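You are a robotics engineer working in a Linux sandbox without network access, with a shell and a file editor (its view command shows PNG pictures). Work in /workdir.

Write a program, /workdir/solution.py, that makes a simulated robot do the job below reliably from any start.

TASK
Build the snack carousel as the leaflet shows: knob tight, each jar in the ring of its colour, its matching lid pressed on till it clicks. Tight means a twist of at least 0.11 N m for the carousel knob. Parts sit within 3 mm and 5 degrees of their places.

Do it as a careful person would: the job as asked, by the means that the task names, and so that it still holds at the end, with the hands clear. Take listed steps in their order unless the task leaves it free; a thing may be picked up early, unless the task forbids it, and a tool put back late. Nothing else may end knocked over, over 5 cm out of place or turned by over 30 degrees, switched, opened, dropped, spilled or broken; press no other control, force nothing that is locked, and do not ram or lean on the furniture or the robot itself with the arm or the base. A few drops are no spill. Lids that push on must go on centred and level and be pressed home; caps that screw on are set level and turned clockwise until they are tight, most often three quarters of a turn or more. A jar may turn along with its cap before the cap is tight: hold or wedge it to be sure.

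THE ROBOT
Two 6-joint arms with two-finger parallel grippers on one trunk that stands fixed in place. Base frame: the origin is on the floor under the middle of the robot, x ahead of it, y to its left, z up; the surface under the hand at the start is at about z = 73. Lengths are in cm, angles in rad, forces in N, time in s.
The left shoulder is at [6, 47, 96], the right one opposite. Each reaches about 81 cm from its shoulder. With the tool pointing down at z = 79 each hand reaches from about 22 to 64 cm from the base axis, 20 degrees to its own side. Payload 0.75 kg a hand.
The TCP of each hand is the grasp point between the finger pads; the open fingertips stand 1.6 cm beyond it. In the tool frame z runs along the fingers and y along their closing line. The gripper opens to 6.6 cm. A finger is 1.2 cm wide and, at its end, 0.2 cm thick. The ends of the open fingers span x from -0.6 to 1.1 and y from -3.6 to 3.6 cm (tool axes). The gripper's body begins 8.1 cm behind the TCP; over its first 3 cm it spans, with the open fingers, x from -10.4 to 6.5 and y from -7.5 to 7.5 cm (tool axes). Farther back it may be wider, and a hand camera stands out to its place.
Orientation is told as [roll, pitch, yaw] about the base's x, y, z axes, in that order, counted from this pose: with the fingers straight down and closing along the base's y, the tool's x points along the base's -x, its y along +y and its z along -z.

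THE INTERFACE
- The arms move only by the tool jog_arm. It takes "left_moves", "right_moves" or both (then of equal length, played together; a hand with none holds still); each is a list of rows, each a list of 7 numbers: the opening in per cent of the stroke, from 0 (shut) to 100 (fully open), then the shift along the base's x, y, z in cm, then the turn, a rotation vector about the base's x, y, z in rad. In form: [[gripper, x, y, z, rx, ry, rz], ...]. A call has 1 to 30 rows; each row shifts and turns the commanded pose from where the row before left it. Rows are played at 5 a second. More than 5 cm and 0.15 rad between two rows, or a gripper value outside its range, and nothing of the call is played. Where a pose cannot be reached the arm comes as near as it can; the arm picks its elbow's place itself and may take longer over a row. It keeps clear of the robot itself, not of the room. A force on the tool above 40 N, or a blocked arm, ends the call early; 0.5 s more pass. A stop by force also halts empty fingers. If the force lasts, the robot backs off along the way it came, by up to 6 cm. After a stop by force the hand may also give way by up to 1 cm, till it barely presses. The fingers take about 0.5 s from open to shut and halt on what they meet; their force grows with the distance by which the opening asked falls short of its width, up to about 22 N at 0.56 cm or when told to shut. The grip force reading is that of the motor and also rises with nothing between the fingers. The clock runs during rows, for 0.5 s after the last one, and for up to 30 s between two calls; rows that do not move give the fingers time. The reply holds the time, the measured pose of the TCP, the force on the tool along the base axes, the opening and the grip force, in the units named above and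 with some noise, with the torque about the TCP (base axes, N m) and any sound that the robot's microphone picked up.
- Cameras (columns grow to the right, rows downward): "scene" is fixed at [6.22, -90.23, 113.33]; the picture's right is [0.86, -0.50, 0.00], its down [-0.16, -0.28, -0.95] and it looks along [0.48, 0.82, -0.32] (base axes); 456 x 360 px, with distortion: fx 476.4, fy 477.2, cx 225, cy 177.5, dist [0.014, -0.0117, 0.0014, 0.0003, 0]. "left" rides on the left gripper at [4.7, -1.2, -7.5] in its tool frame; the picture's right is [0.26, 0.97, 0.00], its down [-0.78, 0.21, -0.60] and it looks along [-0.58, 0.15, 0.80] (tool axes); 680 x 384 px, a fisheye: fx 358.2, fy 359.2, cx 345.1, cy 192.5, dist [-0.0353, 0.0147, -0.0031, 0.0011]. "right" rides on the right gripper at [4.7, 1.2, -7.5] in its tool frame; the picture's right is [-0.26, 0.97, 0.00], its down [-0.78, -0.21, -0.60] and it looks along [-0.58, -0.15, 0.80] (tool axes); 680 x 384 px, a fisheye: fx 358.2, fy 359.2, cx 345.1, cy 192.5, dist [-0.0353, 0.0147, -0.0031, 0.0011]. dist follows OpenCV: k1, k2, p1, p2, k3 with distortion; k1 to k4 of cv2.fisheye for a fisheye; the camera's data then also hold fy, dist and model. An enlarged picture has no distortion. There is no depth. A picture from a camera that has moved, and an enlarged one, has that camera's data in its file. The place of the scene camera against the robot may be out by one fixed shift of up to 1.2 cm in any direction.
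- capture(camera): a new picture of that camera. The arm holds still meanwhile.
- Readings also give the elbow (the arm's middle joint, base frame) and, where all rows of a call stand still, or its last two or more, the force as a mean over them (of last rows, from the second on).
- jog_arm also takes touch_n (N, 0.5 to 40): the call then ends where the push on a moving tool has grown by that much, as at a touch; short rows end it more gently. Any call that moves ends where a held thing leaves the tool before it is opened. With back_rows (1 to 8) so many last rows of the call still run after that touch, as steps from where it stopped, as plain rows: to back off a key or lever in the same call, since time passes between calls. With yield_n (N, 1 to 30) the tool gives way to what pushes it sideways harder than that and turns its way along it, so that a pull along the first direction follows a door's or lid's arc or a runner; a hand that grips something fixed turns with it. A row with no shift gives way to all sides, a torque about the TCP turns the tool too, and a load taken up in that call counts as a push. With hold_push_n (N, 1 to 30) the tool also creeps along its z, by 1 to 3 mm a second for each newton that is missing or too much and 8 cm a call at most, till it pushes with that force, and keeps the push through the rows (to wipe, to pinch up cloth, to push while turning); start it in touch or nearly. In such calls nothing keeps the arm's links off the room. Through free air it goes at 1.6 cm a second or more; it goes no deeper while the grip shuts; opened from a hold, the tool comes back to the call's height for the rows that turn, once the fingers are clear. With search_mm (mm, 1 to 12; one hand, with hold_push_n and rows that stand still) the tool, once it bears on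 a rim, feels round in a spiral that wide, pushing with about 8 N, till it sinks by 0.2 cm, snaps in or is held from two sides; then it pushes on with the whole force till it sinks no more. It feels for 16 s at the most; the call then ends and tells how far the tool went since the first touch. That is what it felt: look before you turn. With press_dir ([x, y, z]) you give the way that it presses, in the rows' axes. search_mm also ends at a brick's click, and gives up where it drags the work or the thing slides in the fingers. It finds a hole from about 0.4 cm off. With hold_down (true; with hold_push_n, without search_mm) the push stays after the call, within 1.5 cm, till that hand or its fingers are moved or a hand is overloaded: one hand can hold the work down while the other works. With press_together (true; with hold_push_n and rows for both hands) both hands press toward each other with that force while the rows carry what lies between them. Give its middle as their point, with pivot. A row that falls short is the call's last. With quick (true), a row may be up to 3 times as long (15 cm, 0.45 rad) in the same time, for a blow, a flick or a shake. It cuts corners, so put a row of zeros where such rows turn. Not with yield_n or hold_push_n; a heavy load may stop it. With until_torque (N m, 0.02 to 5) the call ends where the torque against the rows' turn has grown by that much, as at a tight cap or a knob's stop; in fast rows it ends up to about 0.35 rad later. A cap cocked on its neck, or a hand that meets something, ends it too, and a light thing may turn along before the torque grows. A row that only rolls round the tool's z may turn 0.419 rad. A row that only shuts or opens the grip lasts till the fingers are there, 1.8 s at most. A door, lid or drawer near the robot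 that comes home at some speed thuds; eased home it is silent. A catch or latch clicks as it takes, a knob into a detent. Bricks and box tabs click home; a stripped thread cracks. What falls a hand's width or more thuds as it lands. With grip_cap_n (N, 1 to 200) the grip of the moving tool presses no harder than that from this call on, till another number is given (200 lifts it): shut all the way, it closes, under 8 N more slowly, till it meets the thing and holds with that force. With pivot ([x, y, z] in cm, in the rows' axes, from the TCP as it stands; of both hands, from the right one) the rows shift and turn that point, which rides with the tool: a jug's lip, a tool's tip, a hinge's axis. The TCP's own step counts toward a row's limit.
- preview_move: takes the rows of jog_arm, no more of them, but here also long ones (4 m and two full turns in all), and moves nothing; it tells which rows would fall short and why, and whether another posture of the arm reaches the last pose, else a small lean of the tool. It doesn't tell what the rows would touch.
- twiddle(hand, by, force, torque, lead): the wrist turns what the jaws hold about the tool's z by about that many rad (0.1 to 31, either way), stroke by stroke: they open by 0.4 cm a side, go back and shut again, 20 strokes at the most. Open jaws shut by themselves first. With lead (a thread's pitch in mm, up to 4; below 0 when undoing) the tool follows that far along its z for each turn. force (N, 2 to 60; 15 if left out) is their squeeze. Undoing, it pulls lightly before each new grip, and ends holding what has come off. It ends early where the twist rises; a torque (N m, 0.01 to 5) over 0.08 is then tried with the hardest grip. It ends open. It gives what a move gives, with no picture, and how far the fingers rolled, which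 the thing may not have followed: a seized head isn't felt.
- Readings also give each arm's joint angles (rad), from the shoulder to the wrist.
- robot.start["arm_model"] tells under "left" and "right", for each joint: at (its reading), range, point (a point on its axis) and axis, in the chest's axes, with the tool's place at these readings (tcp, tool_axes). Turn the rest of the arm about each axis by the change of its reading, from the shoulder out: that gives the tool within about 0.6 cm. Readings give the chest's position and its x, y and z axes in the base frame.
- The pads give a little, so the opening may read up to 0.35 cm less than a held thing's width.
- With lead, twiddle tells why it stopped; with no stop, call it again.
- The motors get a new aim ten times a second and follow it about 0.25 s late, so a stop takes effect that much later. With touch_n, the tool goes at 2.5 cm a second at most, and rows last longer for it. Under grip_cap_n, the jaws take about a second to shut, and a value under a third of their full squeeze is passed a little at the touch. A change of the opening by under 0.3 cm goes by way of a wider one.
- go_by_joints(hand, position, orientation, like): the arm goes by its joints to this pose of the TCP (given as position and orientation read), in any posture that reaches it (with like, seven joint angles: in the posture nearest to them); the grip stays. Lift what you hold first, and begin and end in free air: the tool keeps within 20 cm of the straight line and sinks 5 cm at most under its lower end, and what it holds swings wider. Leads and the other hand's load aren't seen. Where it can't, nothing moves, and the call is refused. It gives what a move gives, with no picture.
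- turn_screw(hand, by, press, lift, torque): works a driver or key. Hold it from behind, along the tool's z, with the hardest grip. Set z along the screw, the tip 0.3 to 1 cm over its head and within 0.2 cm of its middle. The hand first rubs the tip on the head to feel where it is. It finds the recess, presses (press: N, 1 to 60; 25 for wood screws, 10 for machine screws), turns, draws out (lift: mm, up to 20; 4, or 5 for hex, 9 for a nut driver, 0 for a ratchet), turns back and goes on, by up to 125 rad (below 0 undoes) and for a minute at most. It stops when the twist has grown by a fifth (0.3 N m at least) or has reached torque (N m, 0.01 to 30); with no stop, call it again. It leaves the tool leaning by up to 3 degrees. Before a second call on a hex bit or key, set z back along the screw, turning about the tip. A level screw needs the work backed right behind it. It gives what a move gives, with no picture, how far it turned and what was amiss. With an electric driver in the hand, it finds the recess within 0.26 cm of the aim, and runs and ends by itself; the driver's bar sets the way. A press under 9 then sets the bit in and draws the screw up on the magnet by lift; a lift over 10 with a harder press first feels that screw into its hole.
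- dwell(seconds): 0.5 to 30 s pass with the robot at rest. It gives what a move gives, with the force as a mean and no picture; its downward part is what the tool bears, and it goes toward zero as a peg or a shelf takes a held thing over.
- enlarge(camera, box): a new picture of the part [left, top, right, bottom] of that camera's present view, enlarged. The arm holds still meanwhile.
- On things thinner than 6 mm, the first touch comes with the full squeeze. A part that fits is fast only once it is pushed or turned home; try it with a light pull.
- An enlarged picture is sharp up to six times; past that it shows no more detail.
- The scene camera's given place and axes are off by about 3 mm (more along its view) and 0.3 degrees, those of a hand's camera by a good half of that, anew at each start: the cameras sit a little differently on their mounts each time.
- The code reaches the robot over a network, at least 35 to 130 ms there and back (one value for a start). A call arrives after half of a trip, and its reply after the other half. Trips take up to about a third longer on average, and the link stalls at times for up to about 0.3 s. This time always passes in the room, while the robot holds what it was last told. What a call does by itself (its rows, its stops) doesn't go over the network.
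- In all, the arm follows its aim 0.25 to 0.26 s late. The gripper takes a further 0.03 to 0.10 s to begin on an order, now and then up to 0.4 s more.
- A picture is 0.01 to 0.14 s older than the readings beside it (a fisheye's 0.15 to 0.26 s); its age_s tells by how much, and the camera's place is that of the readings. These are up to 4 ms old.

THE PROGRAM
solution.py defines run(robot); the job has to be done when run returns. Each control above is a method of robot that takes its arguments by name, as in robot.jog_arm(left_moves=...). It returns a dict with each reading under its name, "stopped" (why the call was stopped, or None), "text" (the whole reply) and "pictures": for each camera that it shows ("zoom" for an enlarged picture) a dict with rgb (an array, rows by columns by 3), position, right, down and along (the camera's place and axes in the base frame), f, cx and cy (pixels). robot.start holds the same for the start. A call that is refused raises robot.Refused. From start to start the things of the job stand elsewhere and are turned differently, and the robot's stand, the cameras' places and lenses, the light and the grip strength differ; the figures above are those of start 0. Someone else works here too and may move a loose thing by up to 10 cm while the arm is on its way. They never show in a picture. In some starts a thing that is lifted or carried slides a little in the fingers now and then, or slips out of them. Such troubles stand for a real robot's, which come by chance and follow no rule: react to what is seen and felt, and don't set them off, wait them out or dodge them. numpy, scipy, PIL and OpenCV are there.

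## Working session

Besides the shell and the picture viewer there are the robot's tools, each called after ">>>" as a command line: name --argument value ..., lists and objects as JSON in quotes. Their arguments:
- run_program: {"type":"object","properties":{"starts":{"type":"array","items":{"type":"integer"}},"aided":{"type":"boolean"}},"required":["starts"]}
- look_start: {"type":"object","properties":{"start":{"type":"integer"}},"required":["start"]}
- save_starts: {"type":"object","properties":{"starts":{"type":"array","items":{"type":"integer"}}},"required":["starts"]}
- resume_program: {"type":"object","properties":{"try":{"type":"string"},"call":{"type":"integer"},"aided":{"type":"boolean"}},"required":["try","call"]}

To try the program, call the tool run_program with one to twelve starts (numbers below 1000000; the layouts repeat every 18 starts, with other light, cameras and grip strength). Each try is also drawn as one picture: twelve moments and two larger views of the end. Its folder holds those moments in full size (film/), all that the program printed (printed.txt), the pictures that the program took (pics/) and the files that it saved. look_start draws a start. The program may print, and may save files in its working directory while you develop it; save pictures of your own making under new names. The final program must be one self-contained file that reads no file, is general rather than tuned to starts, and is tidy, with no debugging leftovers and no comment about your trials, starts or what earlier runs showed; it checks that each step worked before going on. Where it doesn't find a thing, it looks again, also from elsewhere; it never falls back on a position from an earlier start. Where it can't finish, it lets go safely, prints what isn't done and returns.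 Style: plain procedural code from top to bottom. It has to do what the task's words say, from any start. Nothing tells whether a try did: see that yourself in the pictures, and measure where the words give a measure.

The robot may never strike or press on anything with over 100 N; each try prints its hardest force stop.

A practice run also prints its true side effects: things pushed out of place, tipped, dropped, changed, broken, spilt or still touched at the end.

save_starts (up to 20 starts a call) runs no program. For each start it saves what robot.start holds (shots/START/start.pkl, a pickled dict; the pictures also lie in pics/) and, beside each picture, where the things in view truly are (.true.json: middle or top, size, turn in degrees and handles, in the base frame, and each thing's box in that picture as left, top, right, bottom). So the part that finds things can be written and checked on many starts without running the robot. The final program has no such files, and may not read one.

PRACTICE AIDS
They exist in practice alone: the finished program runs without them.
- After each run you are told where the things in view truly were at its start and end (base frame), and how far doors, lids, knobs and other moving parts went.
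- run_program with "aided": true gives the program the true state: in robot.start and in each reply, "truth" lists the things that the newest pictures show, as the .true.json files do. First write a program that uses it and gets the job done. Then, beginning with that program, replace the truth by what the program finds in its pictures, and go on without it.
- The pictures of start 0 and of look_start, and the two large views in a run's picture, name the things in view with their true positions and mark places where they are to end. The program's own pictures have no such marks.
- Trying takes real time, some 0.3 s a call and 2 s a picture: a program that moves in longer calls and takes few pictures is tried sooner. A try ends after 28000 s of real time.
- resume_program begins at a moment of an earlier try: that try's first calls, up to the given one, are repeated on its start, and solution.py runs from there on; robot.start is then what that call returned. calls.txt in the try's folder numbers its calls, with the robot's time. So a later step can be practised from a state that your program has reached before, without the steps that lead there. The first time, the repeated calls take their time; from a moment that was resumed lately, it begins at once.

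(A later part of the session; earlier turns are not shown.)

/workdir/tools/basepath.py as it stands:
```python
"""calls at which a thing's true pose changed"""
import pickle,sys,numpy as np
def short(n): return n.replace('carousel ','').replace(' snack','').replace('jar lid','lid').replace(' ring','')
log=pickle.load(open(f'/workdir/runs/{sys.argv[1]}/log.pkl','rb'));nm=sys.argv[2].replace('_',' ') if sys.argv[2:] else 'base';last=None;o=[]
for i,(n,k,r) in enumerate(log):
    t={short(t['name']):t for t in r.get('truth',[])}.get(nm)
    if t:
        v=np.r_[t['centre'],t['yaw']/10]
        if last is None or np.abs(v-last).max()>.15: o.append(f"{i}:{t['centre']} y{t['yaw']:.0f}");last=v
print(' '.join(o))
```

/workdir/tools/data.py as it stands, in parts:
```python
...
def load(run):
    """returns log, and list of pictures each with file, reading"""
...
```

View /workdir/tmp/a.png

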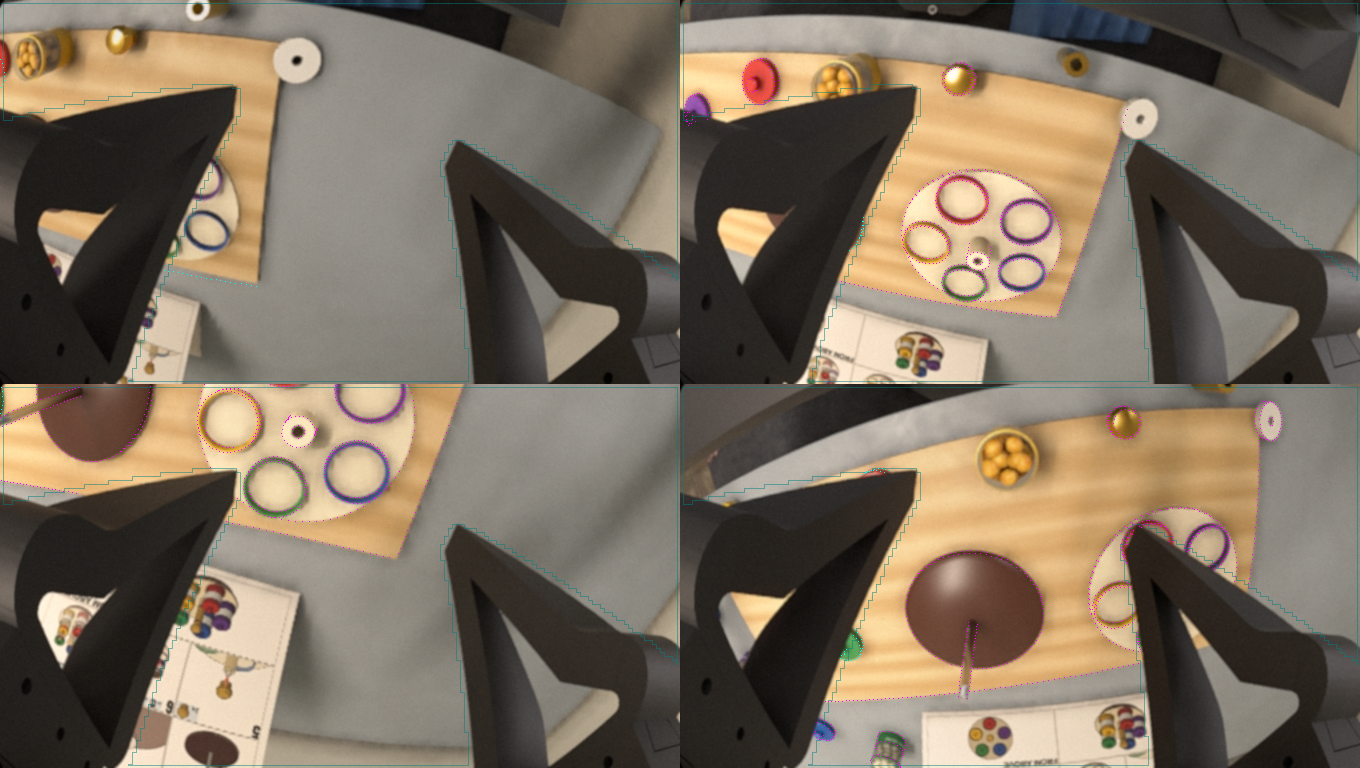

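```bash
cd /workdir; export OMP_NUM_THREADS=1; python3 - <<'E'
import pickle,glob,numpy as np
def short(n): return n.replace('carousel ','').replace(' snack','').replace('jar lid','lid').replace(' ring','')
for f in sorted(glob.glob('/workdir/runs/02[0-3]*/log.pkl')):
    log=pickle.load(open(f,'rb'));o=[]
    for i,(n,k,r) in enumerate(log):
        if r.get('stopped') or r.get('heard') not in (None,'snap'): o.append((i,str(r.get('stopped'))[:110],r.get('heard'),r.get('time_s')))
    if o: print(f[14:26],o[:4])
E
python3 tools/basepath.py 021_start7 green_jar | cut -c1-400; python3 tools/basepath.py 021_start2 turntable | cut -c1-400;python3 tools/basepath.py 020_start2 turntable | cut -c1-400; python3 tools/basepath.py 023_start17 purple_jar | cut -c1-200;python3 tools/basepath.py 022_start3 purple_jar | cut -c1-200; ls runs/024_start11; grep -v "s jog_arm$\|s capture$" runs/024_start11/calls.txt | head
```

```text
020_start2/l [(29, 'stopped in row 8 (left hand): the held thing left the tool; the commanded pose is now the measured one', None, 67.6)]
021_start7/l [(376, 'stopped in row 9 (right hand): the held thing left the tool; the commanded pose is now the measured one', None, 695.0)]
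0:[56.0, -16.5, 77.4] y-92 375:[55.9, -16.6, 79.8] y-92 376:[58.4, -21.9, 76.6] y-154 443:[58.1, -21.8, 78.8] y-155 444:[47.5, -8.2, 90.1] y14 445:[46.1, -6.7, 83.3] y26 447:[46.1, -6.9, 82.5] y26 449:[46.2, -6.8, 82.1] y26 450:[46.4, -6.7, 82.2] y26 451:[46.3, -6.7, 81.8] y26 452:[46.4, -6.7, 81.5] y26 453:[46.6, -6.9, 81.4] y26 454:[46.3, -6.7, 81.6] y26 457:[46.3, -6.9, 81.7] y25 458:[46.4, -6.
0:[43.0, 29.5, 75.8] y-65
0:[43.0, 29.5, 75.8] y-65 27:[43.2, 29.4, 75.8] y-65 28:[43.0, 29.5, 78.0] y-65 29:[42.8, 29.7, 75.8] y-67 39:[42.8, 29.7, 78.2] y-67 40:[42.1, 4.6, 91.5] y-127 42:[42.0, 4.8, 90.7] y-127 44:[42.0, 4.9, 90.0] y-127 45:[42.0, 4.9, 90.3] y-127 47:[42.0, 4.7, 90.4] y-127 48:[42.1, 4.8, 89.9] y-127 50:[42.1, 4.8, 89.1] y-127 51:[42.1, 4.8, 88.8] y-128 52:[42.1, 4.9, 88.3] y-128 53:[42.1, 4.9, 87.9] y-
0:[56.4, -41.6, 76.5] y-53 381:[50.4, -46.3, 76.5] y-53 418:[50.2, -46.5, 78.8] y-54 419:[52.5, -3.8, 87.0] y60 420:[51.5, -1.7, 83.1] y67 422:[51.8, -2.1, 82.3] y66 424:[51.7, -1.9, 82.0] y66 425:[51
0:[62.3, -43.0, 75.7] y177 507:[62.3, -42.9, 78.0] y177 508:[50.3, -8.5, 92.6] y-29 509:[45.2, -1.4, 82.6] y-10 511:[45.5, -1.5, 82.3] y-10 513:[45.3, -1.5, 81.9] y-10 514:[45.2, -1.6, 81.7] y-10 515:
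calls.txt
film
film.png
pics
printed.txt
solution.py
```

```bash
cd /workdir && wc -l src/*.py && ls runs | tail -20
```

```text
  105 src/01_head.py
   93 src/02_geometry.py
  143 src/03_filter.py
  276 src/04_vision.py
  229 src/04b_finding.py
  210 src/05_motion.py
  165 src/06_planning.py
  467 src/07_skills.py
 1688 total
018_start0
019_start0
020_start2
020_start5
021_start12
021_start2
021_start3
021_start7
022_start1
022_start2
022_start3
022_start6
023_start14
023_start17
023_start4
023_start8
024_start11
024_start15
024_start16
024_start9
```

```bash
cd /workdir && cat src/07_skills.py
```

```text
# ----------------------------------------------------------- looking round

def lookout(arm, number):
    x, y, z, azimuth, lean = LOOKOUTS[number]
    return leaning([x, y * arm.sign, z], azimuth * DEGREE * arm.sign, lean * DEGREE)


def park(job, arm):
    if norm((where(job, arm) - lookout(arm, PARKED))[:3, 3]) > 6:
        travel(job, arm, lookout(arm, PARKED))


def make_way_for(job, arm):
    for other in job.arms.values():
        if other is not arm:
            park(job, other)


def look_out(job, arm, number):
    make_way_for(job, arm)
    travel(job, arm, lookout(arm, number))
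    if arm.grip < 100:
        set_grip(job, arm, STROKE)
    job.surveying = True
    look(job, arm)
    job.surveying = False


def survey(job):
    """Looks over the table with both hands."""
    left, right = job.arms.values()
    for arm, numbers in ((right, [0, 1, 5, 3, 4, 2]), (left, [2, 0, 3, 1])):
        for number in numbers:
            look_out(job, arm, number)
    find(job, job.things["base"])


def view(job, arm, thing, distance=20, used=()):
    make_way_for(job, arm)
    travel(job, arm, viewpoint(job, arm, thing, distance, used))
    if arm.grip < 100:
        set_grip(job, arm, STROKE)
    return look(job, arm, thing)


def find(job, thing):
    """Looks for a lost thing: first round where it was, then all over the table."""
    arms, used = arms_for(job, thing), []
    while thing.known and is_lost(thing) and len(used) < 3:
        view(job, arms[0], thing, 28, used)
        used.append(where(job, arms[0]))
    for arm in arms:
        for number in reversed(range(len(LOOKOUTS))):
            if is_lost(thing):
                look_out(job, arm, number)
    if is_lost(thing):
        raise Setback(f"the {thing.name} is nowhere to be seen")


def note_touch(job):
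    """Whatever touches the carousel may shift the base, and rock or turn what rides on it."""
    play = {"base": doubt_of(0.08, 0, 0), "turntable": doubt_of(0.03, 0.02, 0.03, 0.05),
            "column": doubt_of(0.02, 0.005, 0.03), "jar": doubt_of(0.03, 0.003, 0.01)}
    for thing in job.things.values():
        if thing.kind in play and (thing.done or thing.kind == "base"):
            loosen(job, thing.slot, play[thing.kind])


def see(job, arm, thing, *doubts):
    """Looks at the thing, allowing for each of these doubts about where it is."""
    if thing.name not in look(job, arm, thing, doubts):
        raise Setback(f"the {thing.name} is not where it should be")


# -------------------------------------------------- taking and setting down

def set_grip(job, arm, width):
    arm.grip = min(100 * width / STROKE, 100)
    for _ in range(3):
        before = arm.opening
        play(job, arm, [arm.aim] * 2)
        if abs(arm.opening - min(width, STROKE)) < 0.15 or abs(arm.opening - before) < 0.05 or arm.squeeze > 12:
            return


def back_off(job, arm):
    glide(job, arm, backed_off(aimed_pose(job, arm)), 0.5)


def take(job, arm, thing, way):
    """Looks closely at the thing, pinches it and lifts it."""
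    width, planned = thing.width, where(job, thing)
    make_way_for(job, arm)
    if way[1] > 32 * DEGREE and thing.name not in view(job, arm, thing):
        raise Setback(f"the {thing.name} is not where it should be")
    arm.grip = min(100 * (width + 1.4) / STROKE, 100)
    travel(job, arm, backed_off(grip_at(thing, where(job, thing), *way)))
    see(job, arm, thing, doubt_of(0.4, 0, 0) if thing.resting else doubt_of(0.4, 0.06, 0.2))
    costs = grip_costs(job, arm, thing, where(job, thing), 3, 1.4)
    if norm((where(job, thing) - planned)[:3, 2:] * [6, 1]) > 1.5 or costs[LEANS == way[1], AZIMUTHS == way[0]] > 9:
        raise Setback(f"the {thing.name} stands otherwise than planned")
    glide(job, arm, backed_off(grip_at(thing, where(job, thing), *way), 0.45))
    see(job, arm, thing, doubt_of(0.05, 0, 0))
    if norm((where(job, thing) - planned)[:3, 3]) > 1.8:
        raise Setback(f"the {thing.name} has been moved")
    glide(job, arm, grip_at(thing, where(job, thing), *way), 0.25)
    settle(job, arm, grip_at(thing, where(job, thing), *way), 0.13, 0.2)
    set_grip(job, arm, 0)
    if not -0.5 < arm.opening - width < 0.3:
        set_grip(job, arm, width + 1.4)
        raise Setback(f"the fingers missed the {thing.name}")
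    hand_over(job, thing, arm, doubt_of(0.12, 0.02))
    believe(job, lambda state: (nudge(thing.anchor, state[..., thing.slot]) @ raised(thing.pinch[0]))[..., 1:2, 3], 0.04)
    arm.held = thing
    glide(job, arm, raised(2.5) @ aimed_pose(job, arm))


def holding_at(job, arm, pose, azimuth):
    """The tool's pose, from this azimuth, that gives the held thing this place and axis."""
    tool = inv(where(job, arm.held)) @ where(job, arm)
    return unspun(pose) @ spun(azimuth - azimuth_of(tool)) @ tool


def see_in_hand(job, arm):
    """Between the fingers a thing may slide or swing, but hardly move along their closing line."""
    see(job, arm, arm.held, *[np.array([slide, 0.03, slide, 0.01 + swing / 8, swing, 0.01 + swing / 8])
                              for slide, swing in ((0.06, 0.02), (0.3, 0.15), (0.8, 0.04), (0.8, 0.35))])


def let_go(job, arm, carrier):
    thing, arm.held = arm.held, None
    hand_over(job, thing, carrier, doubt_of(0.15, 0.03, 0.3))
    set_grip(job, arm, thing.width + 0.8)
    back_off(job, arm)


def held_back(job, arm):
    """How far the tool has stayed above where it was sent."""
    return (where(job, arm) - aimed_pose(job, arm))[2, 3]


def set_aside(job, arm):
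    """Stands the held thing on a free spot of the board."""
    pose, azimuth = free_spot(job, arm, arm.held)
    make_way_for(job, arm)
    travel(job, arm, holding_at(job, arm, pose @ raised(3), azimuth))
    loosen(job, arm.held.slot, doubt_of(0.2, 0.05))
    look(job, arm)
    for height in (0.8, 0.4, 0, -0.4):
        glide(job, arm, holding_at(job, arm, pose @ raised(height), azimuth), 0.2, False)
        if held_back(job, arm) > 0.25:
            break
    let_go(job, arm, None)


# ---------------------------------------------------------- fitting the parts

def over_seat(job, arm, height, azimuth):
    return holding_at(job, arm, seat_of(job, arm.held)[1] @ raised(height), azimuth)


def misfit(job, thing):
    """How far the thing is beside its seat, how far above it, and how much it is tilted against it."""
    pose = inv(seat_of(job, thing)[1]) @ where(job, thing)
    return norm(pose[:2, 3]), pose[2, 3], tilt_of(pose)


def bring_over(job, arm, azimuth):
    """Holds the thing just over where it meets its carrier, after a look at both."""
    entry = SEATS[arm.held.kind][1]
    make_way_for(job, arm)
    travel(job, arm, over_seat(job, arm, entry + HOVER, azimuth))
    see_in_hand(job, arm)
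    in_sight = job.carousel_seen or arm.held.kind in ("turntable", "column")
    glide(job, arm, over_seat(job, arm, entry + 0.8, azimuth))
    see_in_hand(job, arm)
    if not (in_sight or job.carousel_seen):
        raise Setback("the carousel is not where it was")
    settle(job, arm, over_seat(job, arm, entry + 0.45, azimuth), 0.09, 0.45)


def ease_down(job, arm, azimuth, bottom):
    """Lowers the held thing in short steps. Where it catches, it tries again a little to the side."""
    height = top = SEATS[arm.held.kind][1] + 0.4
    for number in range(7):
        shift = spun(2.4 * number) @ make_pose(0.1 * np.sqrt(number) * AHEAD) @ spun(-2.4 * number)
        if number:
            height = min(height + held_back(job, arm) + 0.4, top)
            glide(job, arm, shift @ over_seat(job, arm, height, azimuth), 0.3, height > top - 0.2)
        sinking = True
        while height > bottom and sinking:
            height, before = max(height - 0.4, bottom), where(job, arm)[2, 3]
            glide(job, arm, shift @ over_seat(job, arm, height, azimuth), 0.2, False)
            sinking = held_back(job, arm) < 0.4 + 1.5 * (before - where(job, arm)[2, 3])
        if held_back(job, arm) < 0.4:
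            break
    note_touch(job)
    see_in_hand(job, arm)
    aside, above, tilt = misfit(job, arm.held)
    if aside > 0.35 or above > bottom + 0.5 or tilt > (0.35 if arm.held.kind == "bearing" else 0.1):
        raise Setback(f"the {arm.held.name} caught on its way down")


def slide_down(job, arm, azimuth):
    """Threads the held part onto the spindle and guides it down till it rests."""
    top = SPINDLE_SHOULDER - 1 - SEATS[arm.held.kind][0]
    ease_down(job, arm, azimuth, top)
    for height in np.linspace(top, 0.1, int(top / 2) + 2)[1:]:
        glide(job, arm, over_seat(job, arm, height, azimuth), 0.3, False)
        if held_back(job, arm) > 0.6:
            break


def drop_into_ring(job, arm, azimuth):
    ease_down(job, arm, azimuth, 0.0)


def press_on(job, arm, azimuth):
    """Sets the held lid on its jar and presses harder and harder till it clicks."""
    lid, job.heard = arm.held, ""
    ease_down(job, arm, azimuth, 0.15)
    for force in range(6, 37, 3):
        if not clicked(job):
            arm.burden = -force
            play(job, arm, [arm.aim] * 2)
    while arm.burden < 0:
        arm.burden = min(arm.burden + 12, 0)
        play(job, arm, [arm.aim])
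    if not clicked(job):
        let_go(job, arm, seat_of(job, lid)[0])
        raise Setback(f"the {lid.name} did not click")


def clicked(job):
    return "snap" in job.heard or "click" in job.heard


def stroke_azimuths(costs):
    """The longest clockwise run of azimuths from which the hand holds the knob with ease."""
    easy = np.flatnonzero(costs < max(costs.min() + 1.2, 2))
    return AZIMUTHS[max(np.split(easy, np.flatnonzero(np.diff(easy) > 1) + 1), key=len)][::-1]


def start_thread(job, arm, azimuths):
    """Sets the held knob level on the spindle and gives it a first stroke, pressing lightly."""
    height = THREAD_START - SEATS["knob"][0]
    ease_down(job, arm, azimuths[0], height)
    follow(job, arm, readings_for(job, arm, over_seat(job, arm, height - 0.2, azimuths)), 0.8, False)


def is_tight(twists):
    """Whether the latest twists pass the idle ones by what is asked; the fewer they are, the more so."""
    return any(np.mean(twists[-count:]) - np.median(twists) > TIGHT + 0.2 / count for count in (1, 2, 4, 8))


def tighten(job, arm, knob):
    """Turns the knob clockwise, stroke by stroke about one pivot, till it twists back at the hand."""
    costs = grip_costs(job, arm, knob, where(job, knob), 0.5, 2.4)[:9]
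    lean = np.argmax([len(stroke_azimuths(row)) for row in costs])
    azimuths = stroke_azimuths(costs[lean])
    if len(azimuths) < 3:
        raise Setback("the hand has no room to turn the knob")
    pivot, twists = make_pose(where(job, knob)[:3, 3]), [IDLE_TWIST] * 12
    make_way_for(job, arm)
    arm.grip = 85
    travel(job, arm, backed_off(grip_at(knob, pivot, azimuths[0], LEANS[lean])))
    for stroke in range(int(10 * 2 * np.pi / np.ptp(azimuths))):
        note_touch(job)
        see(job, arm, knob, doubt_of(0.01, 0, 0.04), doubt_of(0.2, 0.05))
        drift = (where(job, knob) - pivot)[:3, 3]
        pivot[:3, 3] += drift if stroke == 0 or norm(drift[:2]) > 0.5 else drift * UP
        settle(job, arm, grip_at(knob, pivot, azimuths[0], LEANS[lean]), 0.18, 0.3, 2)
        set_grip(job, arm, 0)
        if abs(arm.opening - knob.width) > 0.4:
            raise Setback("the fingers missed the knob")
        step = np.interp(misfit(job, knob)[1], [0.16, 0.4], [0.17, 1.2])
        stops = np.linspace(azimuths[0], azimuths[-1], int(np.ptp(azimuths) / step) + 2)
        for first, last in zip(stops, stops[1:]):
            tools = raised(-0.08) @ grip_at(knob, pivot, np.linspace(first, last, 8), LEANS[lean])
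            follow(job, arm, readings_for(job, arm, tools), 1.2, False)
            twists.append(arm.load[5])
            if is_tight(twists):
                set_grip(job, arm, knob.width + 2.4)
                back_off(job, arm)
                loosen(job, loose_slot(job.things["turntable"]), doubt_of(0.5, 0.02, 0, 0.15))
                return view_carousel(job, arm)
        set_grip(job, arm, knob.width + 2.4)
        knob.anchor = raised(-PITCH * np.ptp(azimuths) / (2 * np.pi)) @ knob.anchor
        follow(job, arm, readings_for(job, arm, grip_at(knob, pivot, azimuths[::-1], LEANS[lean])), 1.3)
    raise Setback("the knob does not get tight")


def check_seated(job, arm, thing):
    """Makes sure, by sight, that the thing sits on its seat."""
    carrier, seat = seat_of(job, thing)
    on_carrier = inv(where(job, carrier)) @ seat @ spun(heading((inv(seat) @ where(job, thing))[:3, 0]))
    put(job, thing, carrier, on_carrier, doubt_of(0.12, 0.03, 0.25, 0.08))
    note_touch(job)
    seen, used = look(job, arm, thing), []
    while thing.name not in seen or np.any(np.abs(misfit(job, thing)) > [0.3, 0.3, 5 * DEGREE]):
        if len(used) == 2:
            raise Setback(f"the {thing.name} does not sit in its place")
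        used.append(where(job, arm))
        loosen(job, thing.slot, doubt_of(0.25, 0.06) * len(used))
        seen = view(job, arm, thing, 18, used)
    believe(job, lambda state: state[..., thing.slot[:5]], doubt_of(0.05, 0.02, 0.04)[:5])
    thing.done = True


def turn_turntable(job, arm, angle):
    """Draws the turntable round with the tips of the shut fingers."""
    turntable = job.things["turntable"]
    goal = heading(where(job, turntable)[:3, 0]) + angle
    make_way_for(job, arm)
    for _ in range(6):
        angle = wrap(goal - heading(where(job, turntable)[:3, 0]))
        if abs(angle) < 0.12:
            return
        tools, swept = plan_sweep(job, arm, angle)
        arm.grip = 2
        travel(job, arm, raised(1.5) @ tools[0])
        look(job, arm)
        for height in np.arange(0, -1.3, -0.3):
            glide(job, arm, raised(height) @ tools[0], 0.3, False)
            if held_back(job, arm) > 0.28:
                break
        follow(job, arm, readings_for(job, arm, raised(height) @ tools), 0.7, False)
        turn_record(job, turntable, swept)
        note_touch(job)
        loosen(job, turntable.slot, doubt_of(0, 0.02, 0, 0.1))
        view_carousel(job, arm)
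    raise Setback("the turntable does not turn")


def view_carousel(job, arm):
    """Takes a fresh look at the base and what is on it, wherever that has got to."""
    base, turntable = job.things["base"], job.things["turntable"]
    top, used = turntable if turntable.done else base, []
    while top.name not in view(job, arm, top, 26, used):
        if len(used) == 3:
            raise Setback("the carousel is not to be seen")
        used.append(where(job, arm))
        loosen(job, loose_slot(top), doubt_of(1.5 * (len(used) - 0.8), 0, 0, 0.4))


# ----------------------------------------------------------------- the job

def fit_held(job, arm):
    """Brings the held part to its seat and lets go of it there."""
    thing = arm.held
    costs = seat_costs(job, arm, thing)[lean_number(job, arm)]
    if not np.isfinite(costs.min()):
        raise Setback(f"the {thing.name} lies badly in the fingers")
    azimuths = stroke_azimuths(costs) if thing.kind == "knob" else AZIMUTHS[[costs.argmin()]]
    bring_over(job, arm, azimuths[0])
    if thing.kind == "knob":
        start_thread(job, arm, azimuths)
    else:
        {"jar": drop_into_ring, "lid": press_on}.get(thing.kind, slide_down)(job, arm, azimuths[0])
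    let_go(job, arm, seat_of(job, thing)[0])


def fetch(job, waiting):
    """Takes up whichever of the waiting parts is the handiest. One that is awkward to hold is first set aside."""
    for thing in waiting:
        job.at_work = thing
        find(job, thing)
    plan, thing = min(((best_plan(job, thing, waiting), thing) for thing in waiting),
                      key=lambda pair: pair[0].cost + pair[1].setbacks * 0.3)
    job.at_work = thing
    if not np.isfinite(plan.cost):
        raise Setback(f"no hand can take the {thing.name}")
    if plan.angle:
        turn_turntable(job, plan.arm, plan.angle)
    take(job, plan.arm, thing, plan.way)
    if plan.in_two_goes:
        set_aside(job, plan.arm)
        thing.setbacks += 1


def busy_arm(job):
    """The arm that holds something, or else the one that moved last."""
    return next((arm for arm in job.arms.values() if arm.held), job.mover)


def advance(job, waiting):
    """Does what comes next for the waiting parts."""
    arm, knob = busy_arm(job), job.things["knob"]
    if arm.held:
        fit_held(job, arm)
        if job.at_work is not knob:
            check_seated(job, arm, job.at_work)
    elif knob in waiting and knob.carrier:
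        tighten(job, job.arms["left"], knob)
        check_seated(job, job.arms["left"], knob)
    else:
        fetch(job, waiting)


def recover(job):
    """Frees the fingers after a setback, and takes a fresh look at the carousel and at the part."""
    arm, thing = busy_arm(job), job.at_work
    at_carousel = norm((where(job, arm) - where(job, job.things["base"]))[:2, 3]) < 16
    if arm.held and thing.setbacks % 2 == 0:
        set_aside(job, arm)
    elif arm.held:
        arm, = (other for other in job.arms.values() if other is not arm)
    elif arm.grip == 0:
        set_grip(job, arm, arm.opening + 1)
    if at_carousel and not (job.carousel_seen and busy_arm(job).held):
        note_touch(job)
        view_carousel(job, arm)
    used = []
    while not is_lost(thing) and not busy_arm(job).held:
        loosen(job, thing.slot, doubt_of(0.4, 0, 0) if thing.resting else doubt_of(0.4, 0.1))
        if thing.name in view(job, arms_for(job, thing)[0], thing, 22, used):
            break
        used.append(where(job, job.mover))
        if len(used) == 2:
            lose(job, thing)


def fit_all(job, names):
    """Fits these parts, in any order, and tries again after a setback."""
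    things, troubled = [job.things[name] for name in names], False
    while waiting := [thing for thing in things if not thing.done]:
        if any(thing.setbacks >= TRIES for thing in waiting):
            raise Setback(f"the {job.at_work.name} could not be fitted")
        try:
            if troubled:
                recover(job)
            else:
                advance(job, waiting)
            troubled = False
        except Setback as setback:
            print(f"Setback: {setback}.")
            job.at_work.setbacks += 1
            troubled = not troubled


def withdraw(job):
    """Sets down what a hand still holds, and takes both hands clear of the work."""
    for arm in sorted(job.arms.values(), key=lambda arm: arm is not job.mover):
        try:
            if arm.held:
                set_aside(job, arm)
            if arm.grip == 0:
                set_grip(job, arm, arm.opening + 1)
            park(job, arm)
        except Setback as setback:
            print(f"The {arm.name} hand could not withdraw: {setback}.")


def build(job):
    try:
        survey(job)
        for names in STEPS:
            fit_all(job, names)
    except Setback as setback:
        print(f"Giving up: {setback}.")
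    withdraw(job)
    undone = [name for names in STEPS for name in names if not job.things[name].done]
    print(f"Not done: {', '.join(undone)}." if undone else "The carousel is built.")


def run(robot):
    build(new_job(robot))
```

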